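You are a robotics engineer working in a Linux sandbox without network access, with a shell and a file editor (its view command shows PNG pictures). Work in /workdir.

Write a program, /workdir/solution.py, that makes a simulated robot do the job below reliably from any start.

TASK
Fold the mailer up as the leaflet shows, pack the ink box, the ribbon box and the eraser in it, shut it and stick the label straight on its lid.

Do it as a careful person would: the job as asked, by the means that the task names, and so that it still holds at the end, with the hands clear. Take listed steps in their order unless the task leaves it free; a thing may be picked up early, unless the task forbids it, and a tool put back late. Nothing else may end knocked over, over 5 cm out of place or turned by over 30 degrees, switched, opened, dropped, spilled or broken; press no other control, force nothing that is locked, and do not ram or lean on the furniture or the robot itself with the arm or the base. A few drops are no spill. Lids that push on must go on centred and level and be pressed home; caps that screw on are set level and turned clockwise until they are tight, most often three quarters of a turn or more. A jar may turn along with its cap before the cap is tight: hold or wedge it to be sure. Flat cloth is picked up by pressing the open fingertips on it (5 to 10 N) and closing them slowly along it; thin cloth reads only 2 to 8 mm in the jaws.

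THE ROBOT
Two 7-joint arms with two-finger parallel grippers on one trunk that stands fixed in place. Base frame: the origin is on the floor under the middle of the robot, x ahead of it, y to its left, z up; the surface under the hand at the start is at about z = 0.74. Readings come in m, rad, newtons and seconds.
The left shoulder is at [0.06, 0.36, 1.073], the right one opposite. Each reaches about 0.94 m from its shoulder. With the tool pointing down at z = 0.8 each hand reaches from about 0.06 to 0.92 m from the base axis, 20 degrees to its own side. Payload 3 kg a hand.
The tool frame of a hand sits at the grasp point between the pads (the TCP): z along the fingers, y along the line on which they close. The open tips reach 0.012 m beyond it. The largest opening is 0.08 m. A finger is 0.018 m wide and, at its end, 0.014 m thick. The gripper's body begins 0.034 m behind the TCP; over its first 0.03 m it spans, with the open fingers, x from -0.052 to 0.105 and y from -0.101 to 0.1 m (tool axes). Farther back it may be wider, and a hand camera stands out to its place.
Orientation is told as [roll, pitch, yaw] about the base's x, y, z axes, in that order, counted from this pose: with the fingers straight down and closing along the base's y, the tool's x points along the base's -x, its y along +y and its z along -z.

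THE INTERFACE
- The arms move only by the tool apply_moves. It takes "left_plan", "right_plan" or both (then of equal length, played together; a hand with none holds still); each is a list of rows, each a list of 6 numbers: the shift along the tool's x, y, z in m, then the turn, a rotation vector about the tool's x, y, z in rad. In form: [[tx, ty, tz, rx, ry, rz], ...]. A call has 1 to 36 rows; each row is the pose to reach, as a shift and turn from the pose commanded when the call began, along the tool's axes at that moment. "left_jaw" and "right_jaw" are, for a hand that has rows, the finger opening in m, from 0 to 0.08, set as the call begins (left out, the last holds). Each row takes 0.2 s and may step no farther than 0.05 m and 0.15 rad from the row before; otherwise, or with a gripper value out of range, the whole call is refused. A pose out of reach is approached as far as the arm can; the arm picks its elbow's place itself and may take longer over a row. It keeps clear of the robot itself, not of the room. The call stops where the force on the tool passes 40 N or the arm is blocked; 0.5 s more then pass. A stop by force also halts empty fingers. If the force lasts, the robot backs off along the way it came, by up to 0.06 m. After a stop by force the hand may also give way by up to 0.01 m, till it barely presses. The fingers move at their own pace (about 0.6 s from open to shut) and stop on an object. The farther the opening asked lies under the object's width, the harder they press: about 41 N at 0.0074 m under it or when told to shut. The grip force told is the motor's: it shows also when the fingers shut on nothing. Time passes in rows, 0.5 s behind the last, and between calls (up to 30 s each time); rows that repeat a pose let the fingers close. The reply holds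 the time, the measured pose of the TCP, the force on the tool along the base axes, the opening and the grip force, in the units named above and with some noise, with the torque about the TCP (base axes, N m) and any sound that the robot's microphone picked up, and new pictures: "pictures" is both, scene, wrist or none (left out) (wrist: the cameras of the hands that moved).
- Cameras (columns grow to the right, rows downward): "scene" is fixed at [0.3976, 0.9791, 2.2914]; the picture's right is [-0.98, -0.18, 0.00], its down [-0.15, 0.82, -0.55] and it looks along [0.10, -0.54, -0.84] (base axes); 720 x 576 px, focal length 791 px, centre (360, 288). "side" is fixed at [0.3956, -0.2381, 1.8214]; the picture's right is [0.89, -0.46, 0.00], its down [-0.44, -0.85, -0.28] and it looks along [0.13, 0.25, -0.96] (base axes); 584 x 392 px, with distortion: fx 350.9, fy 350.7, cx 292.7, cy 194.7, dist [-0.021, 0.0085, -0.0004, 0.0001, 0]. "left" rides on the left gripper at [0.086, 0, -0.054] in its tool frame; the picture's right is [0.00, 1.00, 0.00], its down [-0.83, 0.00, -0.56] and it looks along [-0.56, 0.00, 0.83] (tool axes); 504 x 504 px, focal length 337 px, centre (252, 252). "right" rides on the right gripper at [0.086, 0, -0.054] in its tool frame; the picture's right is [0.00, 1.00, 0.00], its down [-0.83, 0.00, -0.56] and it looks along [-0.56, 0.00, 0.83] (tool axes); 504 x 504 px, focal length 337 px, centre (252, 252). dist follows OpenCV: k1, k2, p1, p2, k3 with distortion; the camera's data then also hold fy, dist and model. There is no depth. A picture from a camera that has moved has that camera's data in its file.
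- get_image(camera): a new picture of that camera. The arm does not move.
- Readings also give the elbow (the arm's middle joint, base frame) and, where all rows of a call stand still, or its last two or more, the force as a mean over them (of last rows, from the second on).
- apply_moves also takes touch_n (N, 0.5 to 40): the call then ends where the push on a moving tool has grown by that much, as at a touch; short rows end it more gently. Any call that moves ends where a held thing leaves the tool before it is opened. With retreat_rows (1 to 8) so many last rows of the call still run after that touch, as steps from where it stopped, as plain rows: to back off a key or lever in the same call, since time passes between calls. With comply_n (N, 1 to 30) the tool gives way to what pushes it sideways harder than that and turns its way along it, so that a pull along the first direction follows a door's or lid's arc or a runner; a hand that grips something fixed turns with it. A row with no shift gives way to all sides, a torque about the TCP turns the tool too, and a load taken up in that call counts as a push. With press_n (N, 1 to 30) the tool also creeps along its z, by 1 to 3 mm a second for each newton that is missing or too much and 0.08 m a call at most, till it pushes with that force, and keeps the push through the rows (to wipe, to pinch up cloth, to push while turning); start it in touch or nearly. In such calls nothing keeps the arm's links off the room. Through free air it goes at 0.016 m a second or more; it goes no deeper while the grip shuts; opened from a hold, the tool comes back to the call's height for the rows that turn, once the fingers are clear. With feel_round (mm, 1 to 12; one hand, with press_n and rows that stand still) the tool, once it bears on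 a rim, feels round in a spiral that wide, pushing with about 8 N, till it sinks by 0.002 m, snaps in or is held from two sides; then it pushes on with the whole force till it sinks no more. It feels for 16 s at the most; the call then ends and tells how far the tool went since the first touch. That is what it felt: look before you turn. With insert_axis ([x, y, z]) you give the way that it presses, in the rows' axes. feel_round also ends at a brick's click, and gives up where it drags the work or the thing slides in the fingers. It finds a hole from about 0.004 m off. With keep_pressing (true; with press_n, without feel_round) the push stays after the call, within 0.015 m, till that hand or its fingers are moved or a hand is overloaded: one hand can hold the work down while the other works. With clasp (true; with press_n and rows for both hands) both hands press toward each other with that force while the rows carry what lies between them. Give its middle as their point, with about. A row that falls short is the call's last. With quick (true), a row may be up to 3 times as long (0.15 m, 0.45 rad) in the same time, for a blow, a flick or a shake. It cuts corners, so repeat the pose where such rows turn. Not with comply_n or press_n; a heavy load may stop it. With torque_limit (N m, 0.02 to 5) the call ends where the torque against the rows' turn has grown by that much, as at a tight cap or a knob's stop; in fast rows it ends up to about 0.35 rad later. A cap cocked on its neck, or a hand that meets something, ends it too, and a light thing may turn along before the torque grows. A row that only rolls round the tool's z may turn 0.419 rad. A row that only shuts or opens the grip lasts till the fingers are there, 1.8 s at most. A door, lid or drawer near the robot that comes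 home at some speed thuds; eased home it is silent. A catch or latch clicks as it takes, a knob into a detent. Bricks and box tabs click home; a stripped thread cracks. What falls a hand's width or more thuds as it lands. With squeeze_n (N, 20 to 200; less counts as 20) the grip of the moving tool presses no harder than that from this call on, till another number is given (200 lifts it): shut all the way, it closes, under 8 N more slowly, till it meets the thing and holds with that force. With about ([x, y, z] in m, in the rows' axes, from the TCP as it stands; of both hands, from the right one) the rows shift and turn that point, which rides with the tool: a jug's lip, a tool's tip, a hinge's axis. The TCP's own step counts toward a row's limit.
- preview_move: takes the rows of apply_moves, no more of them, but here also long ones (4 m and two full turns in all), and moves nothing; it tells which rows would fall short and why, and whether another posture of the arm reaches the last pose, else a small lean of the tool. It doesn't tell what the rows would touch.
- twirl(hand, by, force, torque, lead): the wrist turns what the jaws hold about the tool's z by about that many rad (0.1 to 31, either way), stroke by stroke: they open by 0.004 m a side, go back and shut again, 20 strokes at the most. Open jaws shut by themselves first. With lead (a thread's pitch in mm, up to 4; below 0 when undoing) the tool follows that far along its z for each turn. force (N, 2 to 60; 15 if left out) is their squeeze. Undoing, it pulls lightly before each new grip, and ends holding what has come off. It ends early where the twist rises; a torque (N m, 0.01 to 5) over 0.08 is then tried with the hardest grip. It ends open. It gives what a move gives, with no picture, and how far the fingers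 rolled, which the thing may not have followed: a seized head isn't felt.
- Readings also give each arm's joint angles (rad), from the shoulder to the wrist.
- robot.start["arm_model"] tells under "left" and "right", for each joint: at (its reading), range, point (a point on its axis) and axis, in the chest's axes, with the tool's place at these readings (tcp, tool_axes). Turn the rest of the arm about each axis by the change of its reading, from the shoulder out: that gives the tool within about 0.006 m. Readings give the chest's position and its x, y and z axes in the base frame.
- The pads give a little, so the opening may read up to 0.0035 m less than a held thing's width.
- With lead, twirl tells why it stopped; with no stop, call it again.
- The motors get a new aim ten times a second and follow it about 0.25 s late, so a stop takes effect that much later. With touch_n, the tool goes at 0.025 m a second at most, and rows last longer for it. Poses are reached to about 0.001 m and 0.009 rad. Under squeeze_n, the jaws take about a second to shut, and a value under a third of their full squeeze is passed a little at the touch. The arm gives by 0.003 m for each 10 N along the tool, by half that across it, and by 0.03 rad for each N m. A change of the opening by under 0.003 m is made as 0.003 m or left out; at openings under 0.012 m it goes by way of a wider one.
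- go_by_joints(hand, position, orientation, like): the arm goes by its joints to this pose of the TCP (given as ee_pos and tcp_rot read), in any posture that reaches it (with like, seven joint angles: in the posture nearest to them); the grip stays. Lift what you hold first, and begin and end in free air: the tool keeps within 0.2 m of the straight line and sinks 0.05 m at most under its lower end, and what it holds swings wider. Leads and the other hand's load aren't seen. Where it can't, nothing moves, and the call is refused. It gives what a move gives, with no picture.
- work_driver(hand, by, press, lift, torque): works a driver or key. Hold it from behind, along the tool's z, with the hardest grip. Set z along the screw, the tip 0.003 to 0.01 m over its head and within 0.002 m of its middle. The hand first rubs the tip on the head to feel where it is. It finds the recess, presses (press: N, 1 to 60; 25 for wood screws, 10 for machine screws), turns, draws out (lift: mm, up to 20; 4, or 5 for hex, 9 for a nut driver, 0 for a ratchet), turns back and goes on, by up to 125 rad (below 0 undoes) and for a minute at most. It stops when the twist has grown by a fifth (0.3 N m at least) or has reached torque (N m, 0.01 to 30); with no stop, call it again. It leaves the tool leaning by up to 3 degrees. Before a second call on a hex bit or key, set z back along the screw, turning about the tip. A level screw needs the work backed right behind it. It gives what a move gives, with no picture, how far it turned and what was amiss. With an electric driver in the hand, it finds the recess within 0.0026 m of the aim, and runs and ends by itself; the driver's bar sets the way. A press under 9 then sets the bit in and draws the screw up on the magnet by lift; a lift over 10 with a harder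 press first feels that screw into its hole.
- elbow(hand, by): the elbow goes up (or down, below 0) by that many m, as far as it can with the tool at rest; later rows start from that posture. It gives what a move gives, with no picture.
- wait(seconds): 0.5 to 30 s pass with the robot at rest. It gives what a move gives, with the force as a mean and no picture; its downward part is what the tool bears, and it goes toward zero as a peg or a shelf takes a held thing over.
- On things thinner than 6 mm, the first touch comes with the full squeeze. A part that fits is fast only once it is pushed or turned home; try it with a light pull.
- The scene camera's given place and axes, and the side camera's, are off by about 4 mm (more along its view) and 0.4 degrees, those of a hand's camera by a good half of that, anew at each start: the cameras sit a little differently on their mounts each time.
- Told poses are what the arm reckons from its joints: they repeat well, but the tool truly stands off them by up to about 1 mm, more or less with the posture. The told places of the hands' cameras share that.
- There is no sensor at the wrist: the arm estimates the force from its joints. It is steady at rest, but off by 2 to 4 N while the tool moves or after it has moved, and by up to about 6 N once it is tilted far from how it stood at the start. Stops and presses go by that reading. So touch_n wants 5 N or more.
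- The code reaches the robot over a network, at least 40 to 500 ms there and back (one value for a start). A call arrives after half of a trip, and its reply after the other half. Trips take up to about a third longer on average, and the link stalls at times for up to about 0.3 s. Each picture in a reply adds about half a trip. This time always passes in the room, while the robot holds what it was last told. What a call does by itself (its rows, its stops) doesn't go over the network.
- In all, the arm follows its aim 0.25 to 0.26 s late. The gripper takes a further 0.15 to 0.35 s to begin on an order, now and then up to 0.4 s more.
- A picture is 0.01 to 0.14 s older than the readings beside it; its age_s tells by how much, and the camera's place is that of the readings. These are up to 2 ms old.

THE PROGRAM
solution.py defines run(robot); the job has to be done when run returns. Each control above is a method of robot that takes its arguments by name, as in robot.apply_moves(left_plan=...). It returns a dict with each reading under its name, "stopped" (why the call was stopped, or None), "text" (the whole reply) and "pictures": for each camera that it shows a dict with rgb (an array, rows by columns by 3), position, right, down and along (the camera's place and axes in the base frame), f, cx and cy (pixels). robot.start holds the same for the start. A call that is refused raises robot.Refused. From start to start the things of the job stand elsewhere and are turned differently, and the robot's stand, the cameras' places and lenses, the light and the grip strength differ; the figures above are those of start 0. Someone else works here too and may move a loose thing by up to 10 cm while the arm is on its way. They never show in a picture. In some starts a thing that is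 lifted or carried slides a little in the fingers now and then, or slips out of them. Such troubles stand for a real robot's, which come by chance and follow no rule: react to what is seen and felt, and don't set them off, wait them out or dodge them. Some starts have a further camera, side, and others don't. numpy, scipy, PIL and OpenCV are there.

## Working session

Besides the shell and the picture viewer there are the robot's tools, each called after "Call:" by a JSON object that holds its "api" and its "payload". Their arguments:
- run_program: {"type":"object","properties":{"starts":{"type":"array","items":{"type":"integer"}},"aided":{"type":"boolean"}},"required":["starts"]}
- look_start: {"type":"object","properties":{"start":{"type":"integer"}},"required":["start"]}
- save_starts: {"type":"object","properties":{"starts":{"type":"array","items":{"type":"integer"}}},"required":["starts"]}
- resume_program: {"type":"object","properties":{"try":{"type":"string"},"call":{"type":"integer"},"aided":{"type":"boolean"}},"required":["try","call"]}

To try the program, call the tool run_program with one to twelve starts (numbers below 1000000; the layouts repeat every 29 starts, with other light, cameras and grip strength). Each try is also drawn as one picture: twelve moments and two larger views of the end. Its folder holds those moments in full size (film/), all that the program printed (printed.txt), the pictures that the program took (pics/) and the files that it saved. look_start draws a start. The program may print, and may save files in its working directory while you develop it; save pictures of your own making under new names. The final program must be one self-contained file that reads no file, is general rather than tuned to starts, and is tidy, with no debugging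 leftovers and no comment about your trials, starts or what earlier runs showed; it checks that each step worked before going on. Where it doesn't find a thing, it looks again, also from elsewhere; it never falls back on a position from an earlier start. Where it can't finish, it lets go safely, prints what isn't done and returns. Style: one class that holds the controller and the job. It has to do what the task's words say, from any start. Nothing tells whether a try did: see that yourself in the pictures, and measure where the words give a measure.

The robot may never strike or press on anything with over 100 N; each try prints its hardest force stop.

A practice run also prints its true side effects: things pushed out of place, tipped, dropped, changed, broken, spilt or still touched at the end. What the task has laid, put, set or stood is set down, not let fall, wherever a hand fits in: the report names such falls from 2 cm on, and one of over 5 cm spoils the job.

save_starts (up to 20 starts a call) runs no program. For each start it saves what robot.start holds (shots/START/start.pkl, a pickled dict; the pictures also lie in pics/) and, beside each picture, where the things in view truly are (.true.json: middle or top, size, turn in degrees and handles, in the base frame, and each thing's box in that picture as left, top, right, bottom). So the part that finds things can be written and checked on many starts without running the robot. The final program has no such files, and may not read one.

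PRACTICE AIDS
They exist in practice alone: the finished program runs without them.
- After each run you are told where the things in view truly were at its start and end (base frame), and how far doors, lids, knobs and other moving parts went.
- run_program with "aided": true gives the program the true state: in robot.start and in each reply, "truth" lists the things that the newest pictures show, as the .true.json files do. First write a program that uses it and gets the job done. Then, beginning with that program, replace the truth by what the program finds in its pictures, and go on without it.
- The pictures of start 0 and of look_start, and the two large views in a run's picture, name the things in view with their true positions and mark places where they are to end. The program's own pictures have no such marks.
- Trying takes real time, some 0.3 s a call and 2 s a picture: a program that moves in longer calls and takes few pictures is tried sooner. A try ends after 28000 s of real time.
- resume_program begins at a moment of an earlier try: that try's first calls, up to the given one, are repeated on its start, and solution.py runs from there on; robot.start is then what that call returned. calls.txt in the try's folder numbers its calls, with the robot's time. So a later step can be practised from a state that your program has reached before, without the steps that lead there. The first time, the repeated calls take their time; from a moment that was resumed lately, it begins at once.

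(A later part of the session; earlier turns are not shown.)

View /workdir/tmp/m0.png

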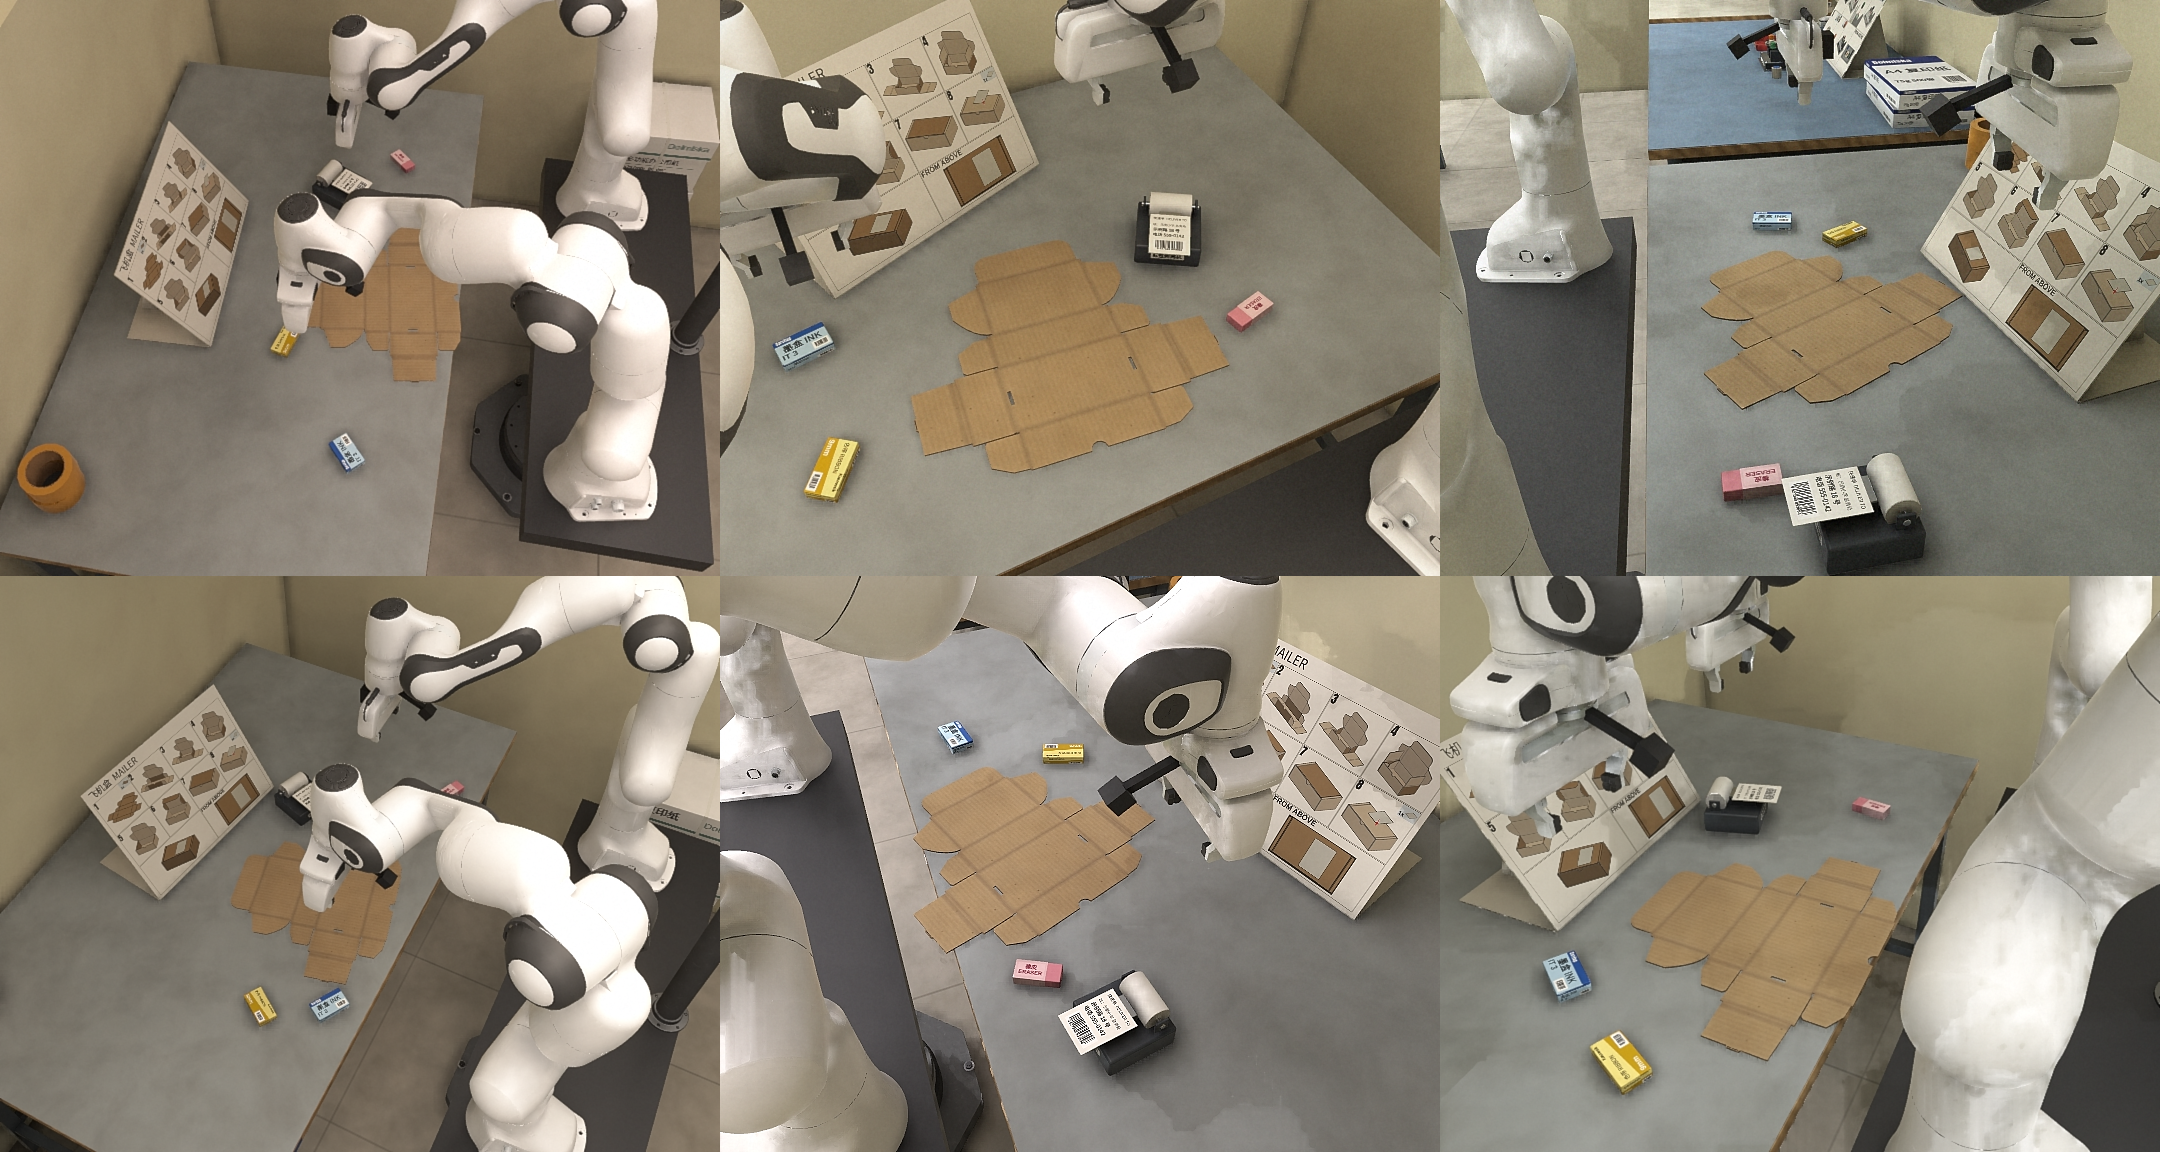

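```bash
cd /workdir; cat > tmp/geo.py <<'E'
import json,glob,numpy as np,collections
acc=collections.defaultdict(list)
for s in range(29):
    T={}
    for f in glob.glob(f'shots/{s}/pics/*.true.json'):
        for t in json.load(open(f))['things']: T[t['name']]=t
    m=T['mailer']; a=np.radians(m['yaw'])
    if 'mailer lid' in T:
        d=np.array(T['mailer lid']['centre'])-np.array(m['centre']); 
    R=np.array([[np.cos(a),-np.sin(a),0],[np.sin(a),np.cos(a),0],[0,0,1]])
    c=np.array(m['centre'])
    for n,t in T.items():
        if not n.startswith('mailer'): continue
        for k in ('centre','pivot','top'):
            if k in t: acc[n,k].append(R.T@(np.array(t[k])-c))
        if 'handles' in t: acc[n,'h'].append(R.T@(np.array(t['handles'][0])-c))
        if 'axis' in t: acc[n,'axis'].append(R.T@(np.array(t['axis']))/1000)
    if s==0: print([n for n in T])
for k in sorted(acc):
    v=np.array(acc[k])*1000
    print(k,len(v),np.round(v.mean(0),1),np.round(v.std(0),1))
E
python3 tmp/geo.py; python3 - <<'E'
import pickle,json,glob
for s in range(29):
    d=pickle.load(open(f'/workdir/shots/{s}/start.pkl','rb'))
    names=set()
    for f in glob.glob(f'/workdir/shots/{s}/pics/*.true.json'):
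        for t in json.load(open(f))['things']: 
            if not t['name'].startswith('mailer'): names.add(t['name'])
    print(s,d['left_ee_pos'],d['right_ee_pos'],d['chest position'],d['arm_model']['left']['point'][0],[round(x,2) for x in d['pictures']['scene']['position']],round(d['pictures']['scene']['f']),d['pictures']['left']['f'],list(d['pictures']), len(names))
E
```

```text
['mailer', 'ink box', 'mailer inside', 'ribbon box', 'eraser', 'label', 'label feeder', 'mailer left lid wing', 'mailer left back ear', 'mailer right inner wall', 'mailer tuck flap', 'mailer lid', 'mailer right back ear', 'mailer right lid wing', 'mailer right wall top', 'mailer right outer wall']
('mailer', 'centre') 29 [0. 0. 0.] [0. 0. 0.]
('mailer back wall', 'axis') 16 [1. 0. 0.] [0. 0. 0.]
('mailer back wall', 'centre') 16 [-0.1 80.1  0. ] [0.5 0.4 0. ]
('mailer back wall', 'pivot') 16 [-0.1 51.6  0. ] [0.5 0.5 0. ]
('mailer front wall', 'axis') 11 [-1.  0.  0.] [0. 0. 0.]
('mailer front wall', 'centre') 11 [  0.  -79.7   0. ] [0.6 0.5 0. ]
('mailer front wall', 'pivot') 11 [ -0.1 -51.5   0. ] [0.5 0.3 0. ]
('mailer inside', 'top') 29 [0. 4. 2.] [0.3 0.4 0. ]
('mailer left back ear', 'axis') 18 [0. 1. 0.] [0. 0. 0.]
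('mailer left back ear', 'centre') 18 [-112.3   78.8    0. ] [0.5 0.4 0. ]
('mailer left back ear', 'h') 18 [-129.3   75.     0. ] [0.6 0.6 0. ]
('mailer left back ear', 'pivot') 18 [-89.7  80.9   0. ] [0.5 0.5 0. ]
('mailer left front ear', 'axis') 13 [0. 1. 0.] [0. 0. 0.]
('mailer left front ear', 'centre') 13 [-112.4  -78.5    0. ] [0.5 0.4 0. ]
('mailer left front ear', 'h') 13 [-129.8  -74.7    0. ] [0.4 0.5 0. ]
('mailer left front ear', 'pivot') 13 [-90.  -80.6   0. ] [0.5 0.4 0. ]
('mailer left inner wall', 'axis') 15 [0. 1. 0.] [0. 0. 0.]
('mailer left inner wall', 'centre') 15 [-184.8    0.4    0. ] [0.2 0.7 0. ]
('mailer left inner wall', 'h') 15 [-205.2    0.3    0. ] [0.4 0.9 0. ]
('mailer left inner wall', 'pivot') 15 [-157.1    0.3    0. ] [0.4 0.7 0. ]
('mailer left lid wing', 'axis') 21 [0. 1. 0.] [0. 0. 0.]
('mailer left lid wing', 'centre') 21 [-102.5  159.     0. ] [0.9 0.6 0. ]
('mailer left lid wing', 'h') 21 [-121.8  169.4    0. ] [0.9 0.7 0. ]
('mailer left lid wing', 'pivot') 21 [-81.8 157.2   0. ] [0.8 0.5 0. ]
('mailer left outer wall', 'axis') 14 [0. 1. 0.] [0. 0. 0.]
('mailer left outer wall', 'centre') 14 [-1.22e+02  1.00e-01  0.00e+00] [0.4 0.5 0. ]
('mailer left outer wall', 'pivot') 14 [-93.2  -0.1   0. ] [0.4 0.4 0. ]
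('mailer left wall top', 'axis') 13 [0. 1. 0.] [0. 0. 0.]
('mailer left wall top', 'centre') 13 [-153.8    0.2    0. ] [0.4 0.7 0. ]
('mailer left wall top', 'pivot') 13 [-150.4    0.2    0. ] [0.4 0.6 0. ]
('mailer lid', 'axis') 20 [ 1. -0.  0.] [0. 0. 0.]
('mailer lid', 'centre') 20 [1.000e-01 1.585e+02 0.000e+00] [0.9 0.4 0. ]
('mailer lid', 'pivot') 20 [ -0.  108.3   0. ] [0.6 0.4 0. ]
('mailer right back ear', 'axis') 20 [-0. -1.  0.] [0. 0. 0.]
('mailer right back ear', 'centre') 20 [112.6  78.2   0. ] [0.5 0.6 0. ]
('mailer right back ear', 'h') 20 [129.6  74.4   0. ] [0.5 0.8 0. ]
('mailer right back ear', 'pivot') 20 [90.1 80.6  0. ] [0.4 0.6 0. ]
('mailer right front ear', 'axis') 12 [ 0. -1.  0.] [0. 0. 0.]
('mailer right front ear', 'centre') 12 [112.3 -78.7   0. ] [0.6 0.8 0. ]
('mailer right front ear', 'h') 12 [129.3 -74.9   0. ] [0.5 0.7 0. ]
('mailer right front ear', 'pivot') 12 [ 89.7 -80.9   0. ] [0.6 0.6 0. ]
('mailer right inner wall', 'axis') 15 [-0. -1.  0.] [0. 0. 0.]
('mailer right inner wall', 'centre') 15 [184.7  -0.6   0. ] [0.3 1.2 0. ]
('mailer right inner wall', 'h') 15 [205.1  -0.6   0. ] [0.3 1.1 0. ]
('mailer right inner wall', 'pivot') 15 [157.2  -0.5   0. ] [0.3 1.  0. ]
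('mailer right lid wing', 'axis') 21 [-0. -1.  0.] [0. 0. 0.]
('mailer right lid wing', 'centre') 21 [103.1 158.6   0. ] [0.7 0.8 0. ]
('mailer right lid wing', 'h') 21 [122.4 168.9   0. ] [0.8 0.7 0. ]
('mailer right lid wing', 'pivot') 21 [ 82.4 156.7   0. ] [0.8 0.6 0. ]
('mailer right outer wall', 'axis') 16 [-0. -1.  0.] [0. 0. 0.]
('mailer right outer wall', 'centre') 16 [122.1  -0.2   0. ] [0.5 0.7 0. ]
('mailer right outer wall', 'pivot') 16 [93.4 -0.2  0. ] [0.4 0.6 0. ]
('mailer right wall top', 'axis') 17 [-0. -1.  0.] [0. 0. 0.]
('mailer right wall top', 'centre') 17 [153.9  -0.3   0. ] [0.4 1.  0. ]
('mailer right wall top', 'pivot') 17 [150.3  -0.2   0. ] [0.3 0.8 0. ]
('mailer tuck flap', 'axis') 18 [ 1. -0.  0.] [0. 0. 0.]
('mailer tuck flap', 'centre') 18 [1.000e-01 2.331e+02 0.000e+00] [1.1 0.4 0. ]
('mailer tuck flap', 'h') 18 [2.000e-01 2.503e+02 0.000e+00] [1.2 0.4 0. ]
('mailer tuck flap', 'pivot') 18 [2.00e-01 2.08e+02 0.00e+00] [1.  0.4 0. ]
0 [0.6383, 0.1944, 1.0013] [0.6382, -0.2865, 0.9813] [-0.0, 0.0, 1.0731] [0.06, 0.36, 0.0] [np.float64(0.4), np.float64(0.98), np.float64(2.29)] 791 337.1 ['scene', 'right', 'left', 'side'] 5
1 [0.5107, 0.2393, 1.004] [0.5413, -0.1876, 1.075] [-0.0002, 0.0, 1.073] [0.06, 0.36, 0.0] [np.float64(-0.12), np.float64(0.2), np.float64(1.6)] 757 337.1 ['scene', 'right', 'left', 'side'] 5
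2 [0.458, 0.3238, 1.0245] [0.5929, -0.1726, 1.0735] [0.0002, -0.0001, 1.073] [0.06, 0.36, 0.0] [np.float64(0.26), np.float64(-0.76), np.float64(1.35)] 702 337.1 ['scene', 'right', 'left', 'side'] 5
3 [0.4866, 0.1921, 1.0494] [0.5835, -0.2077, 1.069] [0.0001, -0.0, 1.0729] [0.06, 0.36, 0.0] [np.float64(0.08), np.float64(0.93), np.float64(2.23)] 791 337.1 ['scene', 'right', 'left', 'side'] 4
4 [0.6039, 0.2114, 0.9918] [0.5172, -0.2931, 1.0343] [0.0002, 0.0002, 1.0731] [0.06, 0.36, 0.0] [np.float64(0.22), np.float64(-0.73), np.float64(1.55)] 664 337.1 ['scene', 'right', 'left', 'side'] 5
5 [0.4778, 0.3314, 1.0637] [0.5887, -0.1535, 1.0199] [-0.0001, 0.0001, 1.073] [0.06, 0.36, 0.0] [np.float64(0.05), np.float64(0.74), np.float64(1.38)] 658 337.1 ['scene', 'right', 'left', 'side'] 6
6 [0.5089, 0.11, 0.9927] [0.4993, -0.318, 1.0178] [0.0, -0.0, 1.073] [0.06, 0.36, 0.0] [np.float64(0.26), np.float64(1.0), np.float64(1.55)] 791 337.1 ['scene', 'right', 'left', 'side'] 5
7 [0.5458, 0.24, 0.9753] [0.6721, -0.169, 1.0567] [0.0002, 0.0001, 1.073] [0.06, 0.36, 0.0] [np.float64(0.3), np.float64(-0.76), np.float64(1.44)] 638 337.1 ['scene', 'right', 'left', 'side'] 5
8 [0.521, 0.2152, 1.0208] [0.5436, -0.2126, 0.9735] [-0.0001, -0.0, 1.0729] [0.06, 0.36, 0.0] [np.float64(0.09), np.float64(0.88), np.float64(1.67)] 791 337.1 ['scene', 'right', 'left', 'side'] 5
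9 [0.5743, 0.256, 0.9793] [0.6189, -0.2547, 1.055] [-0.0, 0.0001, 1.0731] [0.06, 0.36, 0.0] [np.float64(0.43), np.float64(0.71), np.float64(1.58)] 603 337.1 ['scene', 'right', 'left', 'side'] 5
10 [0.5146, 0.2859, 1.0261] [0.4989, -0.2307, 1.0311] [-0.0, -0.0001, 1.073] [0.06, 0.36, 0.0] [np.float64(0.97), np.float64(0.55), np.float64(1.62)] 604 337.1 ['scene', 'right', 'left', 'side'] 5
11 [0.487, 0.1657, 1.0514] [0.5391, -0.313, 1.0674] [0.0001, 0.0002, 1.073] [0.06, 0.36, 0.0] [np.float64(1.07), np.float64(0.07), np.float64(1.6)] 626 337.1 ['scene', 'right', 'left', 'side'] 5
12 [0.4673, 0.2293, 1.0278] [0.6481, -0.1784, 0.9962] [-0.0001, -0.0001, 1.0732] [0.06, 0.36, 0.0] [np.float64(0.07), np.float64(1.07), np.float64(1.57)] 791 337.1 ['scene', 'right', 'left', 'side'] 5
13 [0.5598, 0.2217, 1.0516] [0.5891, -0.3053, 1.0311] [0.0, -0.0, 1.073] [0.06, 0.36, 0.0] [np.float64(0.11), np.float64(1.72), np.float64(2.27)] 791 337.1 ['scene', 'right', 'left', 'side'] 5
14 [0.5487, 0.3143, 1.0343] [0.4823, -0.0525, 0.9926] [-0.0, 0.0002, 1.073] [0.06, 0.36, 0.0] [np.float64(0.21), np.float64(-0.54), np.float64(1.46)] 754 337.1 ['scene', 'right', 'left', 'side'] 5
15 [0.5224, 0.1557, 1.0347] [0.5992, -0.2888, 1.0567] [-0.0, -0.0001, 1.073] [0.06, 0.36, 0.0] [np.float64(0.47), np.float64(-0.76), np.float64(1.4)] 691 337.1 ['scene', 'right', 'left', 'side'] 5
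16 [0.618, 0.2399, 1.0691] [0.6537, -0.2466, 1.0401] [0.0, -0.0001, 1.073] [0.06, 0.36, 0.0] [np.float64(0.16), np.float64(0.59), np.float64(1.52)] 754 337.1 ['scene', 'right', 'left', 'side'] 6
17 [0.4466, 0.2584, 1.0447] [0.6186, -0.2055, 0.9748] [0.0001, -0.0001, 1.0732] [0.06, 0.36, 0.0] [np.float64(-0.17), np.float64(1.26), np.float64(1.86)] 791 337.1 ['scene', 'right', 'left', 'side'] 5
18 [0.5069, 0.1528, 1.0379] [0.5393, -0.2928, 0.9799] [0.0, 0.0002, 1.0731] [0.06, 0.36, 0.0] [np.float64(0.13), np.float64(0.88), np.float64(1.75)] 791 337.1 ['scene', 'right', 'left', 'side'] 5
19 [0.4067, 0.0558, 1.052] [0.4983, -0.3614, 1.0121] [0.0001, -0.0002, 1.073] [0.06, 0.36, 0.0] [np.float64(0.6), np.float64(0.67), np.float64(1.59)] 585 337.1 ['scene', 'right', 'left', 'side'] 5
20 [0.5173, 0.2723, 1.0649] [0.5072, -0.1896, 0.9797] [0.0001, -0.0, 1.073] [0.06, 0.36, 0.0] [np.float64(1.03), np.float64(0.52), np.float64(1.51)] 600 337.1 ['scene', 'right', 'left', 'side'] 5
21 [0.5619, 0.2168, 1.0608] [0.5332, -0.2677, 1.08] [0.0001, -0.0001, 1.0732] [0.06, 0.36, 0.0] [np.float64(0.23), np.float64(-0.71), np.float64(1.53)] 619 337.1 ['scene', 'right', 'left', 'side'] 5
22 [0.6481, 0.2197, 0.9758] [0.531, -0.2571, 1.0235] [0.0001, -0.0, 1.0731] [0.06, 0.36, 0.0] [np.float64(0.89), np.float64(-0.59), np.float64(1.52)] 619 337.1 ['scene', 'right', 'left', 'side'] 5
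23 [0.4414, 0.3056, 0.9823] [0.6542, -0.1583, 1.0349] [0.0001, -0.0001, 1.073] [0.06, 0.36, 0.0] [np.float64(0.07), np.float64(-0.15), np.float64(1.61)] 600 337.1 ['scene', 'right', 'left', 'side'] 5
24 [0.482, 0.0545, 1.0376] [0.5267, -0.4089, 1.0009] [0.0001, 0.0001, 1.0732] [0.06, 0.36, 0.0] [np.float64(0.11), np.float64(0.86), np.float64(1.68)] 791 337.1 ['scene', 'right', 'left', 'side'] 5
25 [0.638, 0.1316, 1.0807] [0.4539, -0.3008, 0.9878] [0.0, 0.0001, 1.0727] [0.06, 0.36, 0.0] [np.float64(0.99), np.float64(-0.54), np.float64(1.53)] 613 337.1 ['scene', 'right', 'left', 'side'] 5
26 [0.5736, 0.361, 1.0643] [0.4794, -0.0775, 1.0136] [0.0002, -0.0001, 1.073] [0.06, 0.36, 0.0] [np.float64(0.47), np.float64(-0.69), np.float64(1.54)] 697 337.1 ['scene', 'right', 'left', 'side'] 5
27 [0.4406, 0.2645, 1.0549] [0.5218, -0.1464, 1.045] [-0.0001, -0.0001, 1.0729] [0.06, 0.36, 0.0] [np.float64(0.11), np.float64(0.92), np.float64(1.75)] 791 337.1 ['scene', 'right', 'left', 'side'] 5
28 [0.6171, 0.2463, 0.9953] [0.5285, -0.1605, 0.9716] [-0.0001, -0.0001, 1.0731] [0.06, 0.36, 0.0] [np.float64(0.97), np.float64(-0.38), np.float64(1.55)] 589 337.1 ['scene', 'right', 'left', 'side'] 5
```

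```bash
cd /workdir; cat > solution.py <<'E'
import numpy as np, os, sys, time
from scipy.spatial.transform import Rotation as Rot
R0=np.diag([-1.,1,-1])
def rpy(r,p,y): return Rot.from_euler('xyz',[r,p,y]).as_matrix()@R0
class C:
    def __init__(s,robot):
        s.r=robot; s.last=robot.start; s.cmd={}
        for h in('left','right'): s.sync(h)
    def meas(s,h): return np.array(s.last[h+'_ee_pos']), rpy(*s.last[h+'_tcp_rot'])
    def sync(s,h): s.cmd[h]=s.meas(h)
    def go(s,h,p,R,**k):
        p0,Ra=s.cmd[h]; d=Ra.T@(np.array(p)-p0); rv=Rot.from_matrix(Ra.T@R).as_rotvec()
        n=int(max(1,np.ceil(np.linalg.norm(d)/.04),np.ceil(np.linalg.norm(rv)/.12)))
        rows=[list(d*i/n)+list(rv*i/n) for i in range(1,n+1)]
        s.last=s.r.apply_moves(**{h+'_plan':rows+[rows[-1]]},**k)
        s.cmd[h]=(np.array(p),R)
        print(s.last['text']); print(list(s.last.keys()))
def run(robot):
    print(os.getcwd(), os.listdir('.'), os.path.exists('/workdir/tmp'), sys.version, os.cpu_count())
    c=C(robot)
    c.go('right',[0.5,-0.4,1.05],rpy(0,0,0))
    c.go('left',[0.70,0.03,0.99],rpy(0,-0.15,0),pictures='both')
    c.go('left',[0.78,0.08,0.97],rpy(0,-0.3,0),pictures='wrist')
    c.go('left',[0.78,-0.05,0.97],rpy(0,-0.3,0),pictures='wrist')
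    c.go('left',[0.6,0.0,1.0],rpy(0,0.55,0),pictures='wrist')
    c.go('left',[0.5,0.1,0.9],rpy(0,0.55,0),pictures='wrist')
    print(robot.preview_move(left_plan=[[0,0,0,0,0,3.0]]))
    r=robot.get_image(camera='side'); print(r.keys(), r['text'])
E
```

```text
(no output)
```

Call:
{"api": "run_program", "payload": {"starts": [0], "aided": true}}

```text
start 0: the program ran to its end; ended at 12 s after 8 calls; force stops 0; side effects: none; picture: runs/003_start0/film.png
truly, at the start (base frame, m): mailer middle [0.45, -0.005, 0.741], turned -80.0 degrees; ink box middle [0.532, 0.395, 0.749], turned -47.0 degrees; mailer inside top [0.454, -0.004, 0.743], turned -80.0 degrees; ribbon box middle [0.711, 0.155, 0.748], turned -104.0 degrees; eraser middle [0.529, -0.412, 0.748], turned 136.0 degrees; label middle [0.637, -0.274, 0.799], turned -115.0 degrees; label feeder middle [0.671, -0.29, 0.775], turned -115.0 degrees; mailer left lid wing middle [0.59, 0.123, 0.741], turned to 0.0 degrees (shut 90.0, open 0.0); mailer left back ear middle [0.509, 0.119, 0.741], turned to 0.0 degrees (shut 90.0, open 0.0); mailer right inner wall middle [0.481, -0.187, 0.741], turned to -0.0 degrees (shut 90.0, open 0.0); mailer tuck flap middle [0.68, 0.034, 0.741], turned to -0.0 degrees (shut 90.0, open 0.0); mailer lid middle [0.607, 0.021, 0.741], turned to -0.0 degrees (shut 90.0, open 0.0); mailer right back ear middle [0.546, -0.103, 0.741], turned to 0.0 degrees (shut 90.0, open 0.0); mailer right lid wing middle [0.624, -0.08, 0.741], turned to 0.0 degrees (shut 90.0, open 0.0); mailer right wall top middle [0.476, -0.157, 0.741], turned to -0.0 degrees (shut 90.0, open 0.0); mailer right outer wall middle [0.471, -0.125, 0.741], turned to -0.0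 degrees (shut 90.0, open 0.0)
truly, at the end (base frame, m): mailer middle [0.45, -0.005, 0.741], turned -80.0 degrees; ink box middle [0.532, 0.395, 0.749], turned -47.0 degrees; mailer inside top [0.454, -0.004, 0.743], turned -80.0 degrees; ribbon box middle [0.711, 0.155, 0.748], turned -104.0 degrees; eraser middle [0.529, -0.412, 0.748], turned 136.0 degrees; label middle [0.637, -0.274, 0.799], turned -115.0 degrees; mailer left back ear middle [0.509, 0.119, 0.741], turned to 0.0 degrees (shut 90.0, open 0.0); mailer left outer wall middle [0.43, 0.116, 0.741], turned to -0.0 degrees (shut 90.0, open 0.0); mailer left wall top middle [0.425, 0.147, 0.741], turned to -0.0 degrees (shut 90.0, open 0.0); mailer left lid wing middle [0.59, 0.123, 0.741], turned to 0.0 degrees (shut 90.0, open 0.0); mailer back wall middle [0.529, 0.008, 0.741], turned to -0.0 degrees (shut 90.0, open 0.0); mailer left inner wall middle [0.42, 0.177, 0.741], turned to -0.0 degrees (shut 90.0, open 0.0); mailer lid middle [0.607, 0.021, 0.741], turned to -0.0 degrees (shut 90.0, open 0.0); mailer left front ear middle [0.354, 0.093, 0.741], turned to -0.0 degrees (shut 90.0, open 0.0); mailer front wall middle [0.372, -0.018, 0.741], turned to 0.0 degrees (shut 90.0, open 0.0); mailer tuck flap middle [0.68, 0.034, 0.741], turned to -0.0 degrees (shut 90.0, open 0.0)
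truly, parts that move: mailer left lid wing turns from 90 (shut) to 0 (open) degrees: 0 at the start, 0 to 0 on the way, 0 at the end; mailer left back ear turns from 90 (shut) to 0 (open) degrees: 0 at the start, 0 to 0 on the way, 0 at the end; mailer right inner wall turns from 90 (shut) to 0 (open) degrees: -0 at the start, -0 to -0 on the way, -0 at the end; mailer tuck flap turns from 90 (shut) to 0 (open) degrees: -0 at the start, -0 to -0 on the way, -0 at the end; mailer lid turns from 90 (shut) to 0 (open) degrees: -0 at the start, -0 to -0 on the way, -0 at the end; mailer right back ear turns from 90 (shut) to 0 (open) degrees: 0 at the start, 0 to 0 on the way, 0 at the end; mailer right lid wing turns from 90 (shut) to 0 (open) degrees: 0 at the start, 0 to 0 on the way, 0 at the end; mailer right wall top turns from 90 (shut) to 0 (open) degrees: -0 at the start, -0 to -0 on the way, -0 at the end
'yaw': -80.0}, {'name': 'ribbon box', 'centre': [0.711, 0.155, 0.748], 'size': [0.076, 0.04, 0.017], 'yaw': -104.0, 'tilt': 0, 'foot_top_z': [0.74, 0.757]}, {'name': 'eraser', 'centre': [0.529, -0.412, 0.748], 'size': [0.066, 0.03, 0.017], 'yaw': 136.0, 'tilt': 0, 'foot_top_z': [0.74, 0.757]}, {'name': 'label', 'centre': [0.637, -0.274, 0.799], 'size': [0.06, 0.08, 0.0], 'yaw': -115.0, 'tilt': 0, 'foot_top_z': [0.799, 0.8]}, {'name': 'mailer left back ear', 'centre': [0.509, 0.119, 0.741], 'handles': [[0.503, 0.135, 0.741]], 'moves': 'turns', 'axis': [0.99, 0.17, 0.0], 'pivot': [0.515, 0.097, 0.741], 'now': 0.0, 'shut_open': [90.0, 0.0]}, {'name': 'mailer left outer wall', 'centre': [0.43, 0.116, 0.741], 'moves': 'turns', 'axis': [0.99, 0.17, 0.0], 'pivot': [0.435, 0.087, 0.741], 'now': -0.0, 'shut_open': [90.0, 0.0]}, {'name': 'mailer left wall top', 'centre':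 [0.425, 0.147, 0.741], 'moves': 'turns', 'axis': [0.99, 0.17, 0.0], 'pivot': [0.425, 0.143, 0.741], 'now': -0.0, 'shut_open': [90.0, 0.0]}, {'name': 'mailer left lid wing', 'centre': [0.59, 0.123, 0.741], 'handles': [[0.597, 0.144, 0.741]], 'moves': 'turns', 'axis': [0.99, 0.17, 0.0], 'pivot': [0.591, 0.102, 0.741], 'now': 0.0, 'shut_open': [90.0, 0.0]}, {'name': 'mailer back wall', 'centre': [0.529, 0.008, 0.741], 'moves': 'turns', 'axis': [0.17, -0.99, 0.0], 'pivot': [0.501, 0.004, 0.741], 'now': -0.0, 'shut_open': [90.0, 0.0]}, {'name': 'mailer left inner wall', 'centre': [0.42, 0.177, 0.741], 'handles': [[0.416, 0.198, 0.741]], 'moves': 'turns', 'axis': [0.99, 0.17, 0.0], 'pivot': [0.424, 0.15, 0.741], 'now': -0.0, 'shut_open': [90.0, 0.0]}, {'name': 'mailer lid', 'centre': [0.607, 0.021, 0.741], 'moves': 'turns', 'axis': [0.17, -0.99, 0.0], 'pivot': [0.557, 0.013, 0.741], 'now': -0.0, 'shut_open': [90.0, 0.0]}, {'name': 'mailer left front ear', 'centre': [0.354, 0.093, 0.741], 'handles': [[0.355, 0.11, 0.741]], 'moves': 'turns', 'axis': [0.99, 0.17, 0.0], 'pivot': [0.356, 0.07, 0.741], 'now': -0.0, 'shut_open': [90.0, 0.0]}, {'name': 'mailer front wall', 'centre': [0.372, -0.018, 0.741], 'moves': 'turns', 'axis': [-0.17, 0.99, 0.0], 'pivot': [0.4, -0.013, 0.741], 'now': 0.0, 'shut_open': [90.0, 0.0]}, {'name': 'mailer tuck flap', 'centre': [0.68, 0.034, 0.741], 'handles': [[0.697, 0.037, 0.741]], 'moves': 'turns', 'axis': [0.17, -0.99, 0.0], 'pivot': [0.656, 0.03, 0.741], 'now': -0.0, 'shut_open': [90.0, 0.0]}], 'pictures': {}}
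dict_keys(['stopped', 'text', 'taken', 'truth', 'pictures']) taken
```

```bash
cd /workdir; ls -R runs/003_start0; head -c 1800 runs/003_start0/printed.txt; echo; cat runs/003_start0/calls.txt | cut -c1-200; grep -n "stopped': " runs/003_start0/printed.txt | cut -c1-700; grep "^\['" runs/003_start0/printed.txt | head -1
```

```text
runs/003_start0:
calls.txt
film
film.png
pics
printed.txt
solution.py

runs/003_start0/film:
00_0s.png
01_0s.png
02_4s.png
03_4s.png
04_4s.png
05_4s.png
06_10s.png
07_10s.png
08_10s.png
09_10s.png
10_12s.png
11_12s.png

runs/003_start0/pics:
000_left.json
000_left.png
000_right.json
000_right.png
000_scene.json
000_scene.png
000_side.json
000_side.png
002_left.json
002_left.png
002_scene.json
002_scene.png
003_left.json
003_left.png
004_left.json
004_left.png
005_left.json
005_left.png
007_left.json
007_left.png
009_side.json
009_side.png
/workdir/runs/003_start0 ['.link', 'solution.py', 'printed.txt', 'pics'] True 3.13.15 (main, Aug  5 2026, 12:25:43) [GCC 15.3.0] 2
clock: 1.8
left_ee_pos: [0.6383, 0.1941, 1.0013]
left_tcp_rot: [0.0, 0.0, -0.002]
left_wrist_force: [-0.6, 0.0, -0.4]
left_moment: [0.04, -0.11, 0.02]
left_opening: 0.0801
left_grasp_force: 0.1
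left_joint angles: [0.216, 0.23, 0.066, 1.955, -0.017, 0.958, 0.291]
left_elbow: [0.207, 0.3221, 1.3619]
right_ee_pos: [0.4995, -0.4004, 1.05]
right_tcp_rot: [0.0, -0.002, -0.002]
right_wrist_force: [2.8, 0.1, -0.5]
right_moment: [0.15, 0.43, -0.01]
right_opening: 0.0801
right_grasp_force: 0.2
right_joint angles: [-0.014, -0.297, -0.075, 2.449, -0.024, 0.988, -0.072]
right_elbow: [0.046, -0.366, 1.3992]
right joints allow a turn about the tool's z of: [2.269, -4.363]
chest position: [-0.0001, 0.0, 1.0731]
chest axes: [[1.0, -0.0002, 0.0], [0.0002, 1.0, 0.0], [0.0, 0.0, 1.0]]
['stopped', 'text', 'clock', 'left_ee_pos', 'left_tcp_rot', 'left_wrist_force', 'left_moment', 'left_opening', 'left_grasp_force', 'left_joint angles', 'left_elbow', 'right_ee_pos', 'right_tcp_rot', 'right_wrist_force', 'right_moment', 'right_opening', 'right_grasp_force', 'right_joint angles', 'right_elbow', "right joints allow a turn about the tool's z of", 'chest position', 'chest axes', 'truth', 'pictures']
clock: 3.8
left_ee_pos: [0.7, 0.0298, 0.9895]
left_tcp_rot: [0.0, -0.153, 0.0]
left_wrist_force: [-0.7, 0.0, 0.2]
left_moment: [0.06, -0.04, -0.14]
left_opening: 0.0801
left_grasp_force: 0.0
left_joint angles: [0.414, 0.534, 0.094, 1.562, -0.15, 0.918, 0.574]
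left_elbow: [0.2691, 0.26, 1.3032]
right_ee_pos: [0.4997, -0.4001, 1.05]
right_tcp_rot: [0.0, 0.0, -0.002]
right_wrist_force: [2.4, 1.5, -0.2]
right_moment: [-0.12, 0.38, 0.14]
right_opening: 0.0801
right_grasp_force: 
1 1.8 s apply_moves
2 3.8 s apply_moves
3 5.5 s apply_moves
4 7.3 s apply_moves
5 9.8 s apply_moves
6 11.7 s apply_moves
7 11.9 s preview_move
8 12.1 s get_image
128:{'stopped': None, 'text': 'every row is in reach', 'every row is in reach': '', 'truth': [{'name': 'mailer', 'centre': [0.45, -0.005, 0.741], 'size': [0.186, 0.103, 0.003], 'yaw': -80.0, 'tilt': 0, 'foot_top_z': [0.74, 0.743]}, {'name': 'ink box', 'centre': [0.532, 0.395, 0.749], 'size': [0.072, 0.044, 0.018], 'yaw': -47.0, 'tilt': 0, 'foot_top_z': [0.74, 0.758]}, {'name': 'mailer inside', 'top': [0.454, -0.004, 0.743], 'size': [0.142, 0.076], 'yaw': -80.0}, {'name': 'ribbon box', 'centre': [0.711, 0.155, 0.748], 'size': [0.076, 0.04, 0.017], 'yaw': -104.0, 'tilt': 0, 'foot_top_z': [0.74, 0.757]}, {'name': 'eraser', 'centre': [0.529, -0.412, 0.748], 'size': [0.066, 0.03, 0.017], 'yaw': 1
['stopped', 'text', 'clock', 'left_ee_pos', 'left_tcp_rot', 'left_wrist_force', 'left_moment', 'left_opening', 'left_grasp_force', 'left_joint angles', 'left_elbow', 'right_ee_pos', 'right_tcp_rot', 'right_wrist_force', 'right_moment', 'right_opening', 'right_grasp_force', 'right_joint angles', 'right_elbow', "right joints allow a turn about the tool's z of", 'chest position', 'chest axes', 'truth', 'pictures']
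```

```bash
cd /workdir; python3 -c "
from PIL import Image
W=Image.new('RGB',(504*2,504*2))
for i,n in enumerate(['003','004','005','007']): W.paste(Image.open(f'runs/003_start0/pics/{n}_left.png'),(504*(i%2),504*(i//2)))
W.resize((1512,1512),Image.LANCZOS).save('tmp/a.png')"
```

```text
(no output)
```

View /workdir/tmp/a.png

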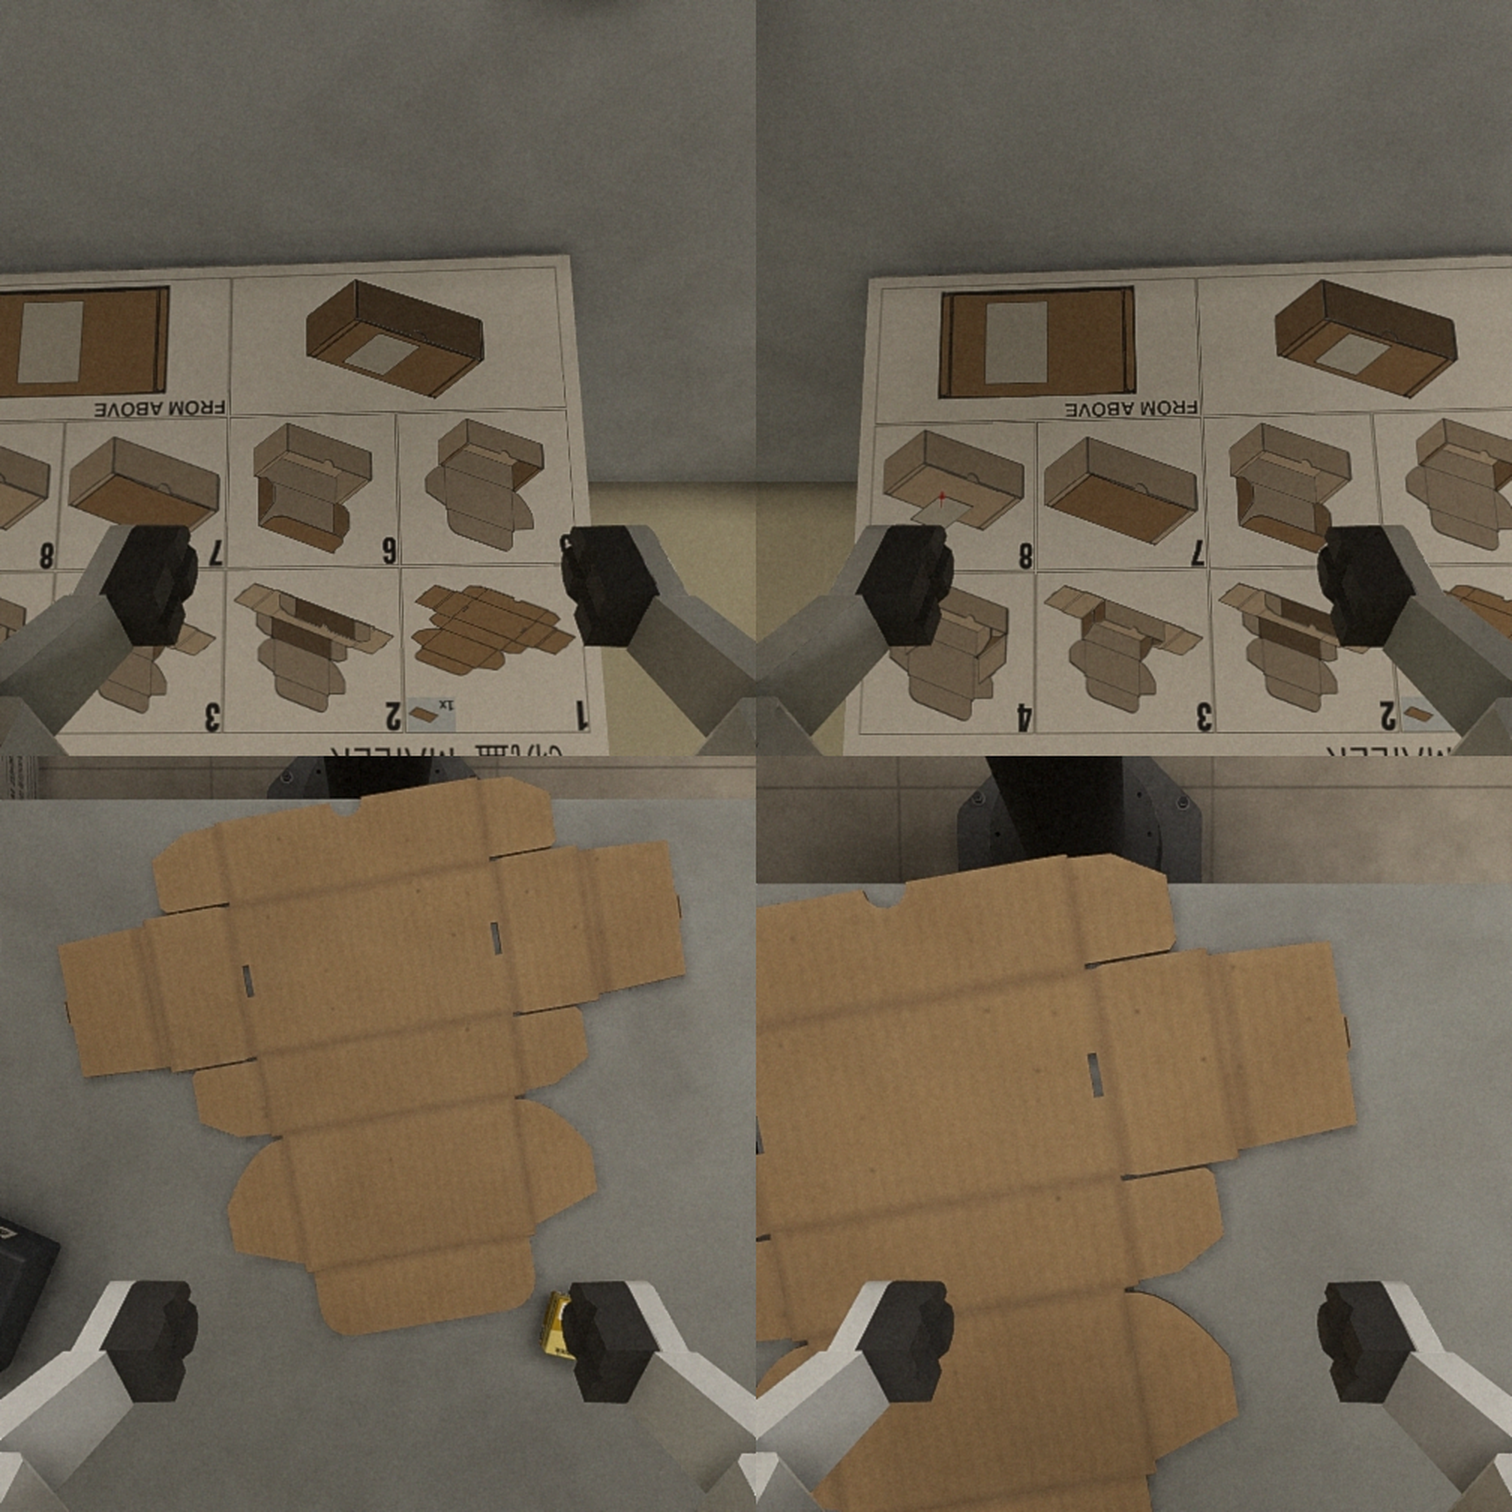

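```bash
cd /workdir; python3 -c "
from PIL import Image
W=Image.new('RGB',(480*4,384*4))
ids=[6,7,8,9,10,11,12,13,14,15,16,17,18,19,20,21]
for i,n in enumerate(ids): W.paste(Image.open(f'shots/{n}/pics/000_scene.png').resize((480,384),Image.LANCZOS),(480*(i%4),384*(i//4)))
W.save('tmp/a.png')
W=Image.new('RGB',(1600,800))
W.paste(Image.open('shots/1/pics/000_scene.png').crop((60,0,340,280)).resize((800,800),Image.LANCZOS),(0,0))
W.paste(Image.open('shots/4/pics/000_scene.png').crop((460,70,720,350)).resize((800,800),Image.LANCZOS),(800,0))
W.save('tmp/b.png')"
```

```text
(no output)
```

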